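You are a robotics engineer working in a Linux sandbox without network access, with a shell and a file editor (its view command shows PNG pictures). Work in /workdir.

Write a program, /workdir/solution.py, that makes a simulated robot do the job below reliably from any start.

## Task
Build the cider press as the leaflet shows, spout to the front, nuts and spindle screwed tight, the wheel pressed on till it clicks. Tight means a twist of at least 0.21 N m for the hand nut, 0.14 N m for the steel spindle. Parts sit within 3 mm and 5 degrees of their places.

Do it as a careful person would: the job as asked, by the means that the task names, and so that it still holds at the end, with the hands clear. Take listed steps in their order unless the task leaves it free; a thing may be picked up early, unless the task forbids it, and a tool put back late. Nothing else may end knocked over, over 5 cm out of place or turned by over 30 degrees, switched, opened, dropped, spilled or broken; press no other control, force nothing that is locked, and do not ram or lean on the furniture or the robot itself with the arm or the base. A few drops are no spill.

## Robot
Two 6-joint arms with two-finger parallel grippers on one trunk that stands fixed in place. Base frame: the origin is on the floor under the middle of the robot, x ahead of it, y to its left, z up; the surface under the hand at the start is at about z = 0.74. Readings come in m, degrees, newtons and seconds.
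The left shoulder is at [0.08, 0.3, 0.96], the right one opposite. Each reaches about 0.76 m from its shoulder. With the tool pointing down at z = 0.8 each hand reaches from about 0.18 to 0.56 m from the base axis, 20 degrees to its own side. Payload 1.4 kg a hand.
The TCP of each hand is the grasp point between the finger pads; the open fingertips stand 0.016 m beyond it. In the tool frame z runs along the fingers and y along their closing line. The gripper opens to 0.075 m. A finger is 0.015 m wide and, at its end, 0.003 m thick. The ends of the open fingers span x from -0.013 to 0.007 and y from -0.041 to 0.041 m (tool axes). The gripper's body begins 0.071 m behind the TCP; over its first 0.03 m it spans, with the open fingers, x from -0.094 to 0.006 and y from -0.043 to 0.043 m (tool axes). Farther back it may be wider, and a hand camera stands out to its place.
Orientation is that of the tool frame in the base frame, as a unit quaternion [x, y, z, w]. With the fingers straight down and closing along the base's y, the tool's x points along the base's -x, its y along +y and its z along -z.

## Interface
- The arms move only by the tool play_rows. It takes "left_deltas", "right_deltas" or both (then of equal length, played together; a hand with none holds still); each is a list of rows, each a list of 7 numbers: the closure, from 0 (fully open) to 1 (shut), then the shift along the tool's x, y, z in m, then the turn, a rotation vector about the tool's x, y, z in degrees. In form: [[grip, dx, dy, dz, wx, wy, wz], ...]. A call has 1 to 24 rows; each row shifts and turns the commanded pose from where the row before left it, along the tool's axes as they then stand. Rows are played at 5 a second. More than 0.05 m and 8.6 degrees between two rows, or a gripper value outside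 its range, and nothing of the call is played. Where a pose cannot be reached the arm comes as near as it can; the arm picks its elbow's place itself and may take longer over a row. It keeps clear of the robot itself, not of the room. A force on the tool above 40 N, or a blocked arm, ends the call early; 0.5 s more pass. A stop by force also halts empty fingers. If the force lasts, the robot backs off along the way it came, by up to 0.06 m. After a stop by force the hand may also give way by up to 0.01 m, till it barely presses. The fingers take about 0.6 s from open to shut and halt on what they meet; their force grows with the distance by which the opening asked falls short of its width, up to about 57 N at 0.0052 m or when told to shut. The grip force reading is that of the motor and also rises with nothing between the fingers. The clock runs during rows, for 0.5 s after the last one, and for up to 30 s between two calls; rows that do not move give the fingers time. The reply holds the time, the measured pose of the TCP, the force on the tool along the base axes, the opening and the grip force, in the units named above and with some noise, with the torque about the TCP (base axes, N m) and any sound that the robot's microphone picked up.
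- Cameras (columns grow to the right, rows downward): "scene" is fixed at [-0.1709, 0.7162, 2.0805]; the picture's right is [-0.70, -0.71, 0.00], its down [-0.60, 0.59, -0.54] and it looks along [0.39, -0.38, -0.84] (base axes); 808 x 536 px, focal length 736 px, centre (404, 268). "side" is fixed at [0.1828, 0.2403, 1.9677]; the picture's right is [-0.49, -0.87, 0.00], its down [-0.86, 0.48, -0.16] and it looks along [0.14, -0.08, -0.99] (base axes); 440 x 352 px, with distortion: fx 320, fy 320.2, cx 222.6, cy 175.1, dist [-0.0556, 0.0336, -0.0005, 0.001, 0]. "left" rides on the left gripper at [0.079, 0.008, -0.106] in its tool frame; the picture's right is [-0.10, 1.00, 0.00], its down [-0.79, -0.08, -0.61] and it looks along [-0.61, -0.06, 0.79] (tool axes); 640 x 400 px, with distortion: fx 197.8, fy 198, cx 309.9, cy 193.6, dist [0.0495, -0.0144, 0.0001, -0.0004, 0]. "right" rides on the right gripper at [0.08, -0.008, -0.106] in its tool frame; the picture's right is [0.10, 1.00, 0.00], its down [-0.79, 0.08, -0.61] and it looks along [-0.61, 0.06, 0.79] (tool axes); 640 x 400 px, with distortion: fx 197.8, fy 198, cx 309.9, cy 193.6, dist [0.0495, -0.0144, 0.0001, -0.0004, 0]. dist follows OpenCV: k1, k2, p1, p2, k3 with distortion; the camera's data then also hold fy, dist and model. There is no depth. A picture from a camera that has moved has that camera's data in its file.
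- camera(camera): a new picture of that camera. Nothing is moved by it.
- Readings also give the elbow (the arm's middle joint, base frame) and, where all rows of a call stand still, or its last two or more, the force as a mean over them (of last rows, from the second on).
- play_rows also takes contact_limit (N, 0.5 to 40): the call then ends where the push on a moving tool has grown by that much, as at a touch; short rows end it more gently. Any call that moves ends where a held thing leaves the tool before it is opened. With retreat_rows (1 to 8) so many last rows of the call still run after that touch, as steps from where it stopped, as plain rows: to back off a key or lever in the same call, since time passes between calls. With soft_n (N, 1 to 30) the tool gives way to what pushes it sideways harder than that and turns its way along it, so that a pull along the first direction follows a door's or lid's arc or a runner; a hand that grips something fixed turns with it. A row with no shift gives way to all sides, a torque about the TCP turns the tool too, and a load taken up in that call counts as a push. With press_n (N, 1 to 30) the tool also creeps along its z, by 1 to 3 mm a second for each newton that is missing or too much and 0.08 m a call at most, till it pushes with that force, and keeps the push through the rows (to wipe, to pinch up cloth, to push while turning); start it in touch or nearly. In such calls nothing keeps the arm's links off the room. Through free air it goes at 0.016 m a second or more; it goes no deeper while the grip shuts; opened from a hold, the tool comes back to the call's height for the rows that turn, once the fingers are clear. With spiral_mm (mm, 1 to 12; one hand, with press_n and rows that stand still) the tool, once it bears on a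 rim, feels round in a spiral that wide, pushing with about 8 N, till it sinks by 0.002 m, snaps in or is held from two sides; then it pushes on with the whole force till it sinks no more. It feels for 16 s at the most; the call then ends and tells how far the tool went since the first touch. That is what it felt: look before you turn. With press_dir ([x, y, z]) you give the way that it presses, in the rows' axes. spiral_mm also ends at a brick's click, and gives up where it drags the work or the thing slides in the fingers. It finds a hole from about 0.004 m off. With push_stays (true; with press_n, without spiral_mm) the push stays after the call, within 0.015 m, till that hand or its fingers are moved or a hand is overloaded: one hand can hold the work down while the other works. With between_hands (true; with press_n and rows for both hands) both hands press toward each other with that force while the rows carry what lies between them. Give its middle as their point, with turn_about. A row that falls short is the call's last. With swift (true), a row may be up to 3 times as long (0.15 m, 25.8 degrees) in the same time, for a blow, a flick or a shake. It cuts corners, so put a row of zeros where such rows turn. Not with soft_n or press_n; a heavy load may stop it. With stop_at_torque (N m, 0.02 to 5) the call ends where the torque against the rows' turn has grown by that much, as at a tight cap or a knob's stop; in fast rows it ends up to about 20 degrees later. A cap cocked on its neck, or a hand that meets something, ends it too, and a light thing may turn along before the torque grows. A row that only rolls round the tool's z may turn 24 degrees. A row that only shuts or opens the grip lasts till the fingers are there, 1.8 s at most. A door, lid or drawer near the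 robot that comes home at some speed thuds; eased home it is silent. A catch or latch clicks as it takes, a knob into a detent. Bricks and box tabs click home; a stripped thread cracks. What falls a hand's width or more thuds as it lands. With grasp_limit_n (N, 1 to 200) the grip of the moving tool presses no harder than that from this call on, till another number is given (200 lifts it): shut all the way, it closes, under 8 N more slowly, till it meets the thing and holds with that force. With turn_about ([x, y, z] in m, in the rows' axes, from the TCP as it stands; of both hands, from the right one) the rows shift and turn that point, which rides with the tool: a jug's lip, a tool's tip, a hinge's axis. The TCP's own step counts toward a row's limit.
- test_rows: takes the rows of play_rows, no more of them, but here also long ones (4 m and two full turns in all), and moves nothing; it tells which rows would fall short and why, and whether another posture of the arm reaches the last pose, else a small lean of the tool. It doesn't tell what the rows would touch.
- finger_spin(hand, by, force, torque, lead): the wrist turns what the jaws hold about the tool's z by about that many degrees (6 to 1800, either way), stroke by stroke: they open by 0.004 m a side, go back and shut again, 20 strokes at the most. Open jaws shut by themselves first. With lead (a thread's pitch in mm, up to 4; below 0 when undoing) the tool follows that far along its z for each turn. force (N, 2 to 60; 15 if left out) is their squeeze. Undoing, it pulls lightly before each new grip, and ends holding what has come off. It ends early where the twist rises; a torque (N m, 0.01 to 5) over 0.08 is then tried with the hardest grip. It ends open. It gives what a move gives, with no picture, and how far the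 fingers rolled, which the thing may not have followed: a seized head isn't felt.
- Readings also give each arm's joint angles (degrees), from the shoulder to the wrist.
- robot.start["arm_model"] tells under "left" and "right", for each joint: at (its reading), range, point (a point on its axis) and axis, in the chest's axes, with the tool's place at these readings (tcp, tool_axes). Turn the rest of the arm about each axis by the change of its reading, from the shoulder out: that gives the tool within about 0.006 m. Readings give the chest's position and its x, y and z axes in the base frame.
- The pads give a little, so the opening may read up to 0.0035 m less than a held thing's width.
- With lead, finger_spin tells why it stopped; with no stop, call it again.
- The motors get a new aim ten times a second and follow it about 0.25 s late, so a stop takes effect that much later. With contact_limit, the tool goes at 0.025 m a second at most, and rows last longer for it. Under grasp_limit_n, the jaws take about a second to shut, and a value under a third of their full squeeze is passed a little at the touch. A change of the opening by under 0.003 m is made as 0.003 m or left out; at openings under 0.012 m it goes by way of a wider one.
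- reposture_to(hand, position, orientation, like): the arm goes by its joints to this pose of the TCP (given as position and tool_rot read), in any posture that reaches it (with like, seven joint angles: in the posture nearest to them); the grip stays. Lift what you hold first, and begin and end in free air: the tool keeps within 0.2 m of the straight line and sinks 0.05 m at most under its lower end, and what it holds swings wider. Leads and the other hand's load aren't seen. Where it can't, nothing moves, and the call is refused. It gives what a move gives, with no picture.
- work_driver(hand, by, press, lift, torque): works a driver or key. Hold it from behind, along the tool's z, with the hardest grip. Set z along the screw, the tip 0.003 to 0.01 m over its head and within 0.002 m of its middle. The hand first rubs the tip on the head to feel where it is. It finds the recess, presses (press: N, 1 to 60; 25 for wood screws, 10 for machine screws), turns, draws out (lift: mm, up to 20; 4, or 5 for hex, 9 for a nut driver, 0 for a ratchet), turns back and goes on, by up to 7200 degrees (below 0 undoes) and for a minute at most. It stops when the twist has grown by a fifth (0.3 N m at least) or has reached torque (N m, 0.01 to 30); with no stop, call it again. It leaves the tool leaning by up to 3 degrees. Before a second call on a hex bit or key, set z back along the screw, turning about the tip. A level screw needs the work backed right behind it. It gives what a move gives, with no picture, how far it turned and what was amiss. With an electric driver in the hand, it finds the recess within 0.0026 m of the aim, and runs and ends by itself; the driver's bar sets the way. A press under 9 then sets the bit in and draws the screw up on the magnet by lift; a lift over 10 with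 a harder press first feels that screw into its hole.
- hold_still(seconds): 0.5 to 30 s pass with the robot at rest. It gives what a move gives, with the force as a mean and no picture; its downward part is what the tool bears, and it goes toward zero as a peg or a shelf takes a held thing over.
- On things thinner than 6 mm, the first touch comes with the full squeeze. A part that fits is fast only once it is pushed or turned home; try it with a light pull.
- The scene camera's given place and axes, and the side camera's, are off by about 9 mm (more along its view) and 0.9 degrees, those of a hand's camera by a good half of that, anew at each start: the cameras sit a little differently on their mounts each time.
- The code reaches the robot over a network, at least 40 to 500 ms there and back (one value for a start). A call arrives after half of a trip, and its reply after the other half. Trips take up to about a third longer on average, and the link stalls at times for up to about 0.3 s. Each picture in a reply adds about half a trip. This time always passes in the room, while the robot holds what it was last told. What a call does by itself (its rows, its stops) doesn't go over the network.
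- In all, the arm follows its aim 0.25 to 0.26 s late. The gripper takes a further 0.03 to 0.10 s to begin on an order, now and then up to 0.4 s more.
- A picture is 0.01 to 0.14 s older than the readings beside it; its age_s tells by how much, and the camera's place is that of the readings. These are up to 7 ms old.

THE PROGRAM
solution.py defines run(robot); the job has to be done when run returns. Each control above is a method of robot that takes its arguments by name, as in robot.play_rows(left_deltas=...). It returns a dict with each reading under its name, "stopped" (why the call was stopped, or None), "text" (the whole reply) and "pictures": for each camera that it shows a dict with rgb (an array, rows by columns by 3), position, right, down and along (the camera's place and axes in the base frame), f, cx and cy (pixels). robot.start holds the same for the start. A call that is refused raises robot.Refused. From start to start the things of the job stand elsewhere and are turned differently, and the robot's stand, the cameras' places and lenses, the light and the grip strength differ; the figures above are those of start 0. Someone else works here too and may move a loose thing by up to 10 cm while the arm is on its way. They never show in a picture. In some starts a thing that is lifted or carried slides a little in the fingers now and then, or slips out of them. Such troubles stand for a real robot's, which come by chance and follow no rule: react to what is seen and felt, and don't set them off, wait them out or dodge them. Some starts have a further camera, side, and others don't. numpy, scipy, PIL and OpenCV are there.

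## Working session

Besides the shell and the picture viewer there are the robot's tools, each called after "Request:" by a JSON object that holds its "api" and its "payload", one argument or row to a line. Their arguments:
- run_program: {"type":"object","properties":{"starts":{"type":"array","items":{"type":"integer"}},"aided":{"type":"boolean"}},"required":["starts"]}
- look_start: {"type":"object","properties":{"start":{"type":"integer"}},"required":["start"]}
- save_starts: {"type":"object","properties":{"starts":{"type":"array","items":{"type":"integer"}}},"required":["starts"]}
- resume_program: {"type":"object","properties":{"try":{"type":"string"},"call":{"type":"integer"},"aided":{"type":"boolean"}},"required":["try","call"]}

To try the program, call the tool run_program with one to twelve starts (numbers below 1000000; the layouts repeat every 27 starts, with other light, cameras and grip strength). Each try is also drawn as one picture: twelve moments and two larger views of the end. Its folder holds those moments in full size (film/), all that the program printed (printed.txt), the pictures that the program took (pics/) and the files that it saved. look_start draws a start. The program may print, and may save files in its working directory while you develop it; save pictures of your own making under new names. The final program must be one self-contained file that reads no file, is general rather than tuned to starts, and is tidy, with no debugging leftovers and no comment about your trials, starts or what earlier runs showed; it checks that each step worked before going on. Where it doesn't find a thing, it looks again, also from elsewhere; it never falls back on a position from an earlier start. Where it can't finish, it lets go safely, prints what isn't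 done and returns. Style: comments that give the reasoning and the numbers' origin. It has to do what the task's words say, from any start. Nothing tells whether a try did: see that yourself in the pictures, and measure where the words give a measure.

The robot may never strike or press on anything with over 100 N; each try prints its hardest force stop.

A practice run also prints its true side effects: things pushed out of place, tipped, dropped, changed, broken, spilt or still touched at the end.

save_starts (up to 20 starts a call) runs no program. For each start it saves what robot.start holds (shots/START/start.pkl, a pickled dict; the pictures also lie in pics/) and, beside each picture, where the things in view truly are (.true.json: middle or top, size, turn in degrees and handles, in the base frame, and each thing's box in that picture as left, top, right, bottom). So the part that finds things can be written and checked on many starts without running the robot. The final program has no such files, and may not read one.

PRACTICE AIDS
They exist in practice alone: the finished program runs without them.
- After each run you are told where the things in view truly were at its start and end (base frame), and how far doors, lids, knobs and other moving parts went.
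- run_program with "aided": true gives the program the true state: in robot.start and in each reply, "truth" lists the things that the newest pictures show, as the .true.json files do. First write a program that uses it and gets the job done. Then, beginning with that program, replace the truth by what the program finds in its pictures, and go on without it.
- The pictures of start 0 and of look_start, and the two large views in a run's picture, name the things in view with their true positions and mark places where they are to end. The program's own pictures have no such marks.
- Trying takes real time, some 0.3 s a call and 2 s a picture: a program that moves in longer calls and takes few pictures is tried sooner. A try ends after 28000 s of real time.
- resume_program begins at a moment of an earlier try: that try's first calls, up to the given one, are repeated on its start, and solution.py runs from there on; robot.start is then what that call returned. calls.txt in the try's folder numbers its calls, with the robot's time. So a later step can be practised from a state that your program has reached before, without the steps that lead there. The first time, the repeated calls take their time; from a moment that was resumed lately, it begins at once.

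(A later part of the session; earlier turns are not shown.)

```bash
cd /workdir; cat tmp/t15/out.txt | sed 's/ [0-9]*s;/;/g; s/   */ /g; s/the place of the stave is out of reach/X/g' | cut -c1-760
```

```text
 1 [0.49 0.15] dpan:0.5 L20 tilt9; dring:0.7 L0 tilt33; dstave:2.0 L0 tilt48; dstave:1.3 R0 tilt45; dstave:0.6 L0 tilt27; dstave:1.4 L0 tilt36; dstave:0.6 L0 tilt24; dstave:0.9 L0 tilt36; dstave:1.5 R0 tilt45; dstave:1.3 R0 tilt45; dhoop:1.3 R0 tilt45; dram:1.4 R0 tilt57; dbeam:1.3 L0 tilt24; dnut:0.8 L0 tilt36 screwl90/45; dnut:0.6 L0 tilt24 screwl90/33; dspindle:inf by_table:5.4 R1 dspindle:1.6 R1 tilt63 screwl60/33; dwheel:0.7 L3 tilt33 wound[-20 31 92 64 -2 -4];
 2 [0.6 0.1] dpan:1.0 L20 tilt24; dring:1.3 L0 tilt39; dstave:3.2 L1 tilt51; dstave:1.4 L0 tilt42; dstave:3.4 L0 tilt36; !!X; dstave:1.3 L0 tilt51; dstave:2.0 L0 tilt54; dstave:2.9 R0 tilt48; dstave:3.1 R0 tilt48; dhoop:3.1 R0 tilt48; dram:1.8 R0 tilt66; dbeam:inf by_hand:7.9 L0 R7 tilt90; dnut:2.2 L0 tilt48 screwr90/75; dnut:0.9 L0 tilt39 screwl90/54; dspindle:1.8 R1 tilt75 screwl60/54; dwheel:1.2 L2 tilt48 wound[-22 47 81 60 -3 -4];
 3 [0.49 0.05] dpan:0.5 L20 tilt9; dring:0.7 L0 tilt33; dstave:3.2 R1 tilt48; dstave:1.0 R0 tilt27; dstave:0.9 L0 tilt33; dstave:1.1 R0 tilt33; dstave:1.6 R0 tilt48; dstave:1.0 L0 tilt39; dstave:0.9 R0 tilt33; dstave:0.8 R0 tilt30; dhoop:0.8 R0 tilt33; dram:1.1 R0 tilt45; dbeam:1.7 L0 tilt36; dnut:1.1 L0 tilt42 screwr90/51; dnut:0.6 L0 tilt27 screwl90/36; dspindle:1.7 R1 tilt72 screwl60/42; dwheel:0.8 L2 tilt36 wound[-30 39 84 65 0 0];
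 4 [0.59 0.05] dpan:1.1 L18 tilt33; dring:1.6 L0 tilt45; dstave:4.6 R1 tilt66; dstave:3.0 R1 tilt48; dstave:5.2 L0 tilt39; !!X; dstave:1.7 L0 tilt60; dstave:4.5 L0 tilt60; dstave:2.0 R0 tilt45; dstave:1.9 R0 tilt42; dhoop:1.7 R0 tilt45; dram:1.6 R0 tilt60; dbeam:inf by_hand:9.3 L2 R8 tilt90; dnut:1.3 R0 tilt45 screwr90/63; dnut:0.9 L0 tilt42 screwl90/51; dspindle:1.9 R1 tilt66 screwl60/57; dwheel:1.3 L2 tilt48 wound[-24 52 73 63 3 4];
 5 [0.59 0. ] dpan:1.1 L18 tilt36; dring:1.7 L0 tilt45; dstave:3.6 R1 tilt60; dstave:2.1 R0 tilt45; !!X; !!X; dstave:2.0 L0 tilt66; dstave:inf by_hand:inf by_table:4.5 R0 dstave:1.1 L0 tilt45; dstave:1.6 R0 tilt39; dstave:1.6 R0 tilt36; dhoop:1.2 R0 tilt39; dram:1.4 R0 tilt54; dbeam:inf by_hand:8.2 R0 L7 tilt90; dnut:1.1 R0 tilt45 screwr90/57; dnut:1.0 L0 tilt42 screwl90/57; dspindle:3.1 R1 tilt51 screwl60/60; dwheel:1.8 L2 tilt48 wound[-29 60 61 68 0 1];
 6 [0.59 0.1 ] dpan:0.9 L20 tilt24; dring:1.3 L0 tilt39; dstave:3.3 L1 tilt51; dstave:1.3 L0 tilt42; dstave:2.8 L0 tilt36; !!X; dstave:1.3 L0 tilt51; dstave:1.8 L0 tilt54; dstave:2.4 L0 tilt57; dstave:5.1 R0 tilt45; dhoop:inf hook:tilt:40:cost:5.6 dhoop:3.2 R0 tilt48; dram:1.8 R0 tilt66; dbeam:inf by_hand:7.9 L0 R7 tilt90; dnut:2.1 L0 tilt48 screwr90/75; dnut:0.9 L0 tilt39 screwl90/54; dspindle:2.5 R1 tilt93 screwl60/54; dwheel:1.2 L2 tilt48 wound[-22 47 81 59 -3 -4];
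 7 [0.55 0.15] dpan:0.6 L20 tilt18; dring:0.9 L0 tilt36; dstave:2.8 L1 tilt45; dstave:0.9 L0 tilt24; dstave:1.0 L0 tilt33; !!X; dstave:0.9 L0 tilt36; dstave:1.2 L0 tilt48; dstave:1.5 R0 tilt54; dstave:1.6 R0 tilt54; dhoop:2.9 R0 tilt48; dram:1.7 R0 tilt63; dbeam:inf by_hand:7.9 L0 R8 tilt90; dnut:1.0 L0 tilt42 screwl90/48; dnut:0.7 L0 tilt30 screwl90/42; dspindle:inf by_table:5.9 R1 dspindle:1.8 R1 tilt69 screwl60/39; dwheel:0.9 L3 tilt39 wound[-18 37 87 63 -1 -2];
 8 [0.65 0.05] dpan:3.2 L19 tilt36; dring:inf hook:tilt:41:cost:5.1 dring:1.3 L0 tilt39; dstave:8.7 by_hand:inf R1 tilt75; dstave:3.3 R1 tilt54; !!X; !!X; dstave:1.8 L0 tilt63; dstave:5.4 L0 tilt60; dstave:2.0 R0 tilt54; dstave:2.2 R0 tilt54; dhoop:inf hook:tilt:42:cost:5.4 dhoop:6.5 R0 tilt48; dram:2.0 R0 tilt69; dbeam:inf by_hand:7.9 L0 R7 tilt90; dnut:2.7 R0 tilt48 screwr90/75; dnut:1.3 L0 tilt45 screwl90/66; dspindle:6.1 R4 tilt102 screwl60/69; dwheel:3.9 L2 tilt51 wound[-22 65 54 69 4 5];
 9 [0.55 0.1 ] dpan:0.6 L20 tilt15; dring:1.1 L0 tilt36; dstave:3.2 L1 tilt51; dstave:1.6 R0 tilt48; dstave:1.3 L0 tilt36; !!X; dstave:1.7 L0 tilt60; dstave:1.8 L0 tilt54; dstave:1.9 R0 tilt42; dstave:1.7 R0 tilt42; dhoop:3.3 R0 tilt48; dram:1.5 R0 tilt57; dbeam:9.4 by_hand:7.9 L0 R4 tilt63; dnut:1.1 L0 tilt45 screwr90/66; dnut:0.7 L0 tilt30 screwl90/42; dspindle:1.9 R1 tilt78 screwl60/45; dwheel:1.0 L2 tilt42 wound[-24 39 87 61 -4 -7];
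 10 [ 0.64 -0. ] dpan:1.9 L18 tilt42; dring:2.7 L0 tilt48; dstave:4.3 R1 tilt69; dstave:3.0 R1 tilt48; !!X; !!X; dstave:3.4 L0 tilt69; dstave:inf by_hand:inf by_table:5.8 R0 dstave:2.1 L0 tilt48; dstave:1.8 R0 tilt48; dstave:2.7 R0 tilt45; dhoop:2.2 R0 tilt45; dram:1.8 R0 tilt63; dbeam:inf by_hand:8.0 R0 L7 tilt90; dnut:1.5 R0 tilt45 screwr90/66; dnut:1.5 L0 tilt45 screwl90/66; dspindle:4.4 R1 tilt57 screwr60/69; dwheel:inf by_table:inf by_hand:inf !!the wheel is out of reach;
 11 [0.55 0. ] dpan:0.8 L20 tilt9; dring:0.9 L0 tilt36; dstave:3.2 R1 tilt51; dstave:1.1 R0 tilt33; dstave:inf by_hand:inf by_table:4.8 R0 dstave:1.2 L0 tilt36; dstave:1.4 R0 tilt36; dstave:2.4 R0 tilt42; dstave:2.6 R0 tilt21; dstave:0.9 R0 tilt36; dstave:0.9 R0 tilt33; dhoop:1.4 R0 tilt45; dram:1.3 R0 tilt51; dbeam:inf by_hand:7.2 R0 L4 tilt63; dnut:0.9 R0 tilt39 screwr90/48; dnut:0.8 L0 tilt36 screwl90/48; dspindle:3.1 R1 tilt57 screwl60/51; dwheel:1.1 L2 tilt48 wound[-32 46 82 59 -1 -1];
 12 [0.59 0.1 ] dpan:0.9 L20 tilt24; dring:1.4 L0 tilt42; dstave:3.4 L1 tilt54; dstave:1.5 L0 tilt45; dstave:inf by_hand:inf by_table:6.0 R0 dstave:2.5 L0 tilt36; !!X; dstave:1.9 L0 tilt63; dstave:2.2 L0 tilt54; dstave:2.1 R0 tilt51; dstave:3.5 R0 tilt48; dhoop:inf hook:tilt:49:cost:6.5 dhoop:4.4 R0 tilt48; dram:1.8 R0 tilt66; dbeam:inf by_hand:8.0 R0 L7 tilt90; dnut:2.1 L0 tilt48 screwr90/75; dnut:0.9 L0 tilt39 screwl90/54; dspindle:1.8 R1 tilt72 screwl60/54; dwheel:1.2 L2 tilt48 wound[-22 47 81 59 -3 -4];
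 13 [0.59 0.2 ] dpan:1.3 L20 tilt39; dring:inf hook:tilt:43:cost:5.8 dring:1.0 L0 tilt36; dstave:3.0 L1 tilt48; dstave:1.6 L0 tilt33; dstave:1.8 L0 tilt36; !!X; dstave:1.0 L0 tilt42; dstave:1.3 L0 tilt48; dstave:1.3 L0 tilt51; dstave:1.7 L0 tilt54; dhoop:inf by_table:6.1 R0 dhoop:1.2 L0 tilt39; dram:3.1 R0 tilt75; dbeam:inf by_hand:7.9 L0 R8 tilt90; dnut:1.1 L0 tilt45 screwl90/51; dnut:0.9 L0 tilt39 screwl90/48; dspindle:2.7 R1 tilt81 screwl60/48; dwheel:1.2 L3 tilt48 wound[-10 39 91 56 3 4];
 14 [0.65 0.05] dpan:3.2 L19 tilt36; dring:2.5 L0 tilt48; dstave:4.1 L1 tilt69; dstave:3.3 R1 tilt54; !!X; !!X; dstave:inf by_hand:inf by_table:5.0 R0 dstave:1.2 L0 tilt48; dstave:inf by_hand:inf by_table:5.3 R0 dstave:1.2 L0 tilt48; dstave:3.0 R0 tilt51; dstave:inf by_hand:inf by_table:5.6 R0 dstave:1.6 R0 tilt54; dhoop:6.5 R0 tilt48; dram:2.0 R0 tilt69; dbeam:inf by_hand:8.1 L0 R7 tilt90; dnut:3.4 R0 tilt48 screwr90/75; dnut:1.3 L0 tilt45 screwl90/66; dspindle:inf by_table:5.9 R1 dspindle:1.9 R1 tilt72 screwl60/69; dwheel:3.9 L2 tilt51 wound[-22 65 54 69 4 5];
 15 [0.49 0.05] dpan:0.5 L20 tilt9; dring:0.7 L0 tilt33; dstave:3.2 R1 tilt48; dstave:0.9 R0 tilt27; dstave:1.1 L0 tilt36; dstave:1.2 R0 tilt33; dstave:1.5 R0 tilt51; dstave:1.3 L0 tilt51; dstave:0.9 R0 tilt33; dstave:0.9 R0 tilt27; dhoop:1.0 R0 tilt42; dram:1.1 R0 tilt45; dbeam:2.5 L3 tilt39; dnut:1.1 L0 tilt42 screwr90/51; dnut:0.6 L0 tilt27 screwl90/36; dspindle:inf !!the spindle is out of reach; dwheel:0.8 L2 tilt36 wound[-30 39 84 65 0 0];
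 16 [0.59 0.05] dpan:1.1 L18 tilt33; dring:1.3 L0 tilt39; dstave:4.4 R1 tilt66; dstave:3.0 R1 tilt48; dstave:inf by_hand:inf by_table:7.2 R0 dstave:3.7 L0 tilt39; !!X; dstave:1.6 L0 tilt60; dstave:4.7 L0 tilt60; dstave:2.4 R0 tilt42; dstave:2.5 R0 tilt42; dhoop:1.5 R0 tilt45; dram:1.6 R0 tilt60; dbeam:inf by_hand:8.0 L0 R8 tilt90; dnut:1.3 R0 tilt45 screwr90/63; dnut:0.9 L0 tilt42 screwl90/51; dspindle:1.7 R1 tilt78 screwl60/57; dwheel:1.3 L2 tilt48 wound[-24 52 73 63 3 4];
 17 [0.49 0.1 ] dpan:0.4 L20 tilt9; dring:0.7 L0 tilt33; dstave:1.7 L0 tilt51; dstave:1.1 R0 tilt36; dstave:0.7 L0 tilt30; dstave:1.4 R0 tilt36; dstave:0.9 L0 tilt36; dstave:0.7 L0 tilt33; dstave:1.8 R0 tilt36; dstave:1.6 R0 tilt30; dhoop:1.0 R0 tilt39; dram:1.3 R0 tilt51; dbeam:2.4 L2 tilt33; dnut:0.9 L0 tilt39 screwl90/51; dnut:0.6 L0 tilt24 screwl90/33; dspindle:1.5 R1 tilt60 screwl60/39; dwheel:0.8 L3 tilt33 wound[-24 36 86 66 2 5];
 18 [0.59 0.15] dpan:1.0 L20 tilt30; dring:1.4 L0 tilt42; dstave:3.0 L1 tilt48; dstave:1.4 L0 tilt36; dstave:1.9 L0 tilt36; !!X; dstave:1.1 L0 tilt42; dstave:1.3 L0 tilt51; dstave:1.4 L0 tilt51; dstave:1.9 L0 tilt54; dhoop:inf by_table:9.2 R0 dhoop:4.6 L0 tilt39; dram:2.2 R0 tilt72; dbeam:inf by_hand:8.6 L1 R7 tilt90; dnut:1.3 L0 tilt45 screwr90/84; dnut:0.9 L0 tilt39 screwl90/51; dspindle:inf by_table:6.1 R1 dspindle:2.1 R1 tilt81 screwl60/48; dwheel:1.2 L3 tilt48 wound[-16 42 88 57 0 0];
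 19 [0.49 0.05] dpan:0.5 L20 tilt9; dring:0.7 L0 tilt33; dstave:3.2 R1 tilt48; dstave:0.8 R0 tilt30; dstave:1.0 L0 tilt36; dstave:1.1 R0 tilt33; dstave:0.8 L0 tilt36; dstave:1.2 L0 tilt48; dstave:0.9 R0 tilt33; dstave:1.0 R0 tilt27; dhoop:1.3 R0 tilt45; dram:1.0 R0 tilt45; dbeam:1.7 L0 tilt36; dnut:1.1 L0 tilt45 screwr90/51; dnut:0.6 L0 tilt27 screwl90/36; dspindle:1.7 R1 tilt75 screwl60/42; dwheel:0.8 L2 tilt36 wound[-30 39 84 65 0 0];
 20 [0.55 0.05] dpan:0.6 L20 tilt12; dring:0.9 L0 tilt36; dstave:3.8 R1 tilt54; dstave:1.3 R0 tilt39; dstave:1.4 L0 tilt36; dstave:2.5 R0 tilt36; dstave:1.9 R0 tilt57; dstave:1.3 L0 tilt51; dstave:1.4 R0 tilt36; dstave:1.0 R0 tilt39; dhoop:1.0 R0 tilt39; dram:1.3 R0 tilt51; dbeam:inf by_hand:7.2 L0 R3 tilt63; dnut:2.1 L0 tilt48 screwr90/54; dnut:0.8 L0 tilt33 screwl90/42; dspindle:2.0 R1 tilt78 screwl60/48; dwheel:1.0 L2 tilt45 wound[-27 42 85 60 2 2];
 21 [0.59 0.1 ] dpan:0.9 L20 tilt24; dring:1.4 L0 tilt39; dstave:3.3 L1 tilt54; dstave:1.3 L0 tilt42; dstave:2.9 L0 tilt36; !!X; dstave:1.4 L0 tilt54; dstave:1.9 L0 tilt54; dstave:4.2 R0 tilt48; dstave:2.6 L0 tilt57; dhoop:3.1 R0 tilt48; dram:1.8 R0 tilt66; dbeam:inf by_hand:8.8 L1 R7 tilt90; dnut:2.1 L0 tilt48 screwr90/75; dnut:0.9 L0 tilt39 screwl90/54; dspindle:2.8 R1 tilt99 screwl60/54; dwheel:1.2 L2 tilt48 wound[-22 47 81 59 -3 -4];
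 22 [0.59 0.1 ] dpan:0.9 L20 tilt24; dring:1.2 L0 tilt36; dstave:3.2 L1 tilt51; dstave:1.5 L0 tilt45; dstave:3.8 L0 tilt39; !!X; dstave:1.5 L0 tilt57; dstave:3.1 L0 tilt57; dstave:1.6 R0 tilt54; dstave:1.9 R0 tilt51; dhoop:4.9 R0 tilt48; dram:2.0 R0 tilt66; dbeam:inf by_hand:7.9 L0 R8 tilt90; dnut:2.1 L0 tilt48 screwr90/75; dnut:0.9 L0 tilt39 screwl90/54; dspindle:1.7 R1 tilt69 screwl60/54; dwheel:1.2 L2 tilt48 wound[-22 47 81 59 -3 -4];
 23 [0.59 0. ] dpan:1.1 L18 tilt36; dring:1.4 L0 tilt42; dstave:3.7 R1 tilt60; dstave:1.8 R0 tilt45; !!X; !!X; dstave:2.1 L0 tilt66; dstave:inf by_hand:inf by_table:4.7 R0 dstave:1.1 L0 tilt45; dstave:1.7 R0 tilt39; dstave:1.6 R0 tilt36; dhoop:1.3 R0 tilt45; dram:1.5 R0 tilt57; dbeam:inf by_hand:8.1 R0 L7 tilt90; dnut:1.1 R0 tilt45 screwr90/57; dnut:1.0 L0 tilt42 screwl90/57; dspindle:2.5 R1 tilt93 screwl60/66; dwheel:1.8 L2 tilt48 wound[-29 60 61 68 0 1];
 24 [0.49 0.15] dpan:0.5 L20 tilt9; dring:0.7 L0 tilt33; dstave:2.0 L0 tilt48; dstave:1.3 R0 tilt45; dstave:0.6 L0 tilt27; dstave:1.4 L0 tilt36; dstave:0.6 L0 tilt27; dstave:0.8 L0 tilt33; dstave:2.1 R0 tilt42; dstave:2.1 R0 tilt39; dhoop:2.6 R0 tilt48; dram:1.5 R0 tilt57; dbeam:1.3 L0 tilt24; dnut:1.3 L0 tilt45 screwl90/45; dnut:0.6 L0 tilt24 screwl90/33; dspindle:1.7 R1 tilt63 screwl60/33; dwheel:0.7 L3 tilt33 wound[-20 31 92 64 -2 -4];
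 25 [0.59 0.2 ] dpan:1.3 L20 tilt39; dring:2.0 L0 tilt48; dstave:3.0 L1 tilt48; dstave:1.7 L0 tilt33; dstave:2.0 L0 tilt36; !!X; dstave:1.2 L0 tilt45; dstave:1.7 L0 tilt54; dstave:1.5 L0 tilt54; dstave:3.4 L0 tilt57; dhoop:inf by_table:inf by_hand:5.3 R0 L0 tilt57; dram:3.1 R0 tilt75; dbeam:inf by_hand:7.9 L0 R7 tilt90; dnut:1.1 L0 tilt45 screwl90/51; dnut:0.9 L0 tilt39 screwl90/48; dspindle:2.3 R1 tilt84 screwl60/48; dwheel:1.2 L3 tilt48 wound[-10 39 91 56 3 4];
 26 [0.49 0.1 ] dpan:0.4 L20 tilt9; dring:0.8 L0 tilt33; dstave:1.7 L0 tilt51; dstave:1.2 R0 tilt36; dstave:0.7 L0 tilt30; dstave:1.3 R0 tilt36; dstave:0.9 L0 tilt36; dstave:0.7 L0 tilt33; dstave:1.1 R0 tilt39; dstave:1.2 R0 tilt33; dhoop:1.0 R0 tilt39; dram:1.2 R0 tilt51; dbeam:1.4 L0 tilt24; dnut:0.9 L0 tilt39 screwl90/51; dnut:0.6 L0 tilt24 screwl90/33; dspindle:2.6 R1 tilt51 screwl60/39; dwheel:0.8 L3 tilt33 wound[-24 36 86 66 2 5];
```

```bash
cd /workdir; ls; wc -l dev/src/*.py; ls runs | tail -20
```

```text
__pycache__
dev
montage.py
pics
runs
shots
solution.py
start0
tmp
   254 dev/src/10_geometry.py
   114 dev/src/20_robot.py
   104 dev/src/30_parts.py
   256 dev/src/40_vision.py
   254 dev/src/50_arm.py
   231 dev/src/60_world.py
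   103 dev/src/65_search.py
   119 dev/src/70_routes.py
    68 dev/src/75_holds.py
   187 dev/src/80_survey.py
   234 dev/src/85_handling.py
   192 dev/src/87_fetching.py
    75 dev/src/88_screwing.py
   115 dev/src/90_building.py
  2306 total
021_start25
021_start8
022_start0
023_start0
024_start0
025_start0
026_start0
027_start0
028_start0
029_start0
030_start0
031_start0
032_start0
033_start0
035_start1
035_start13
035_start15
035_start2
035_start7
035_start9
```

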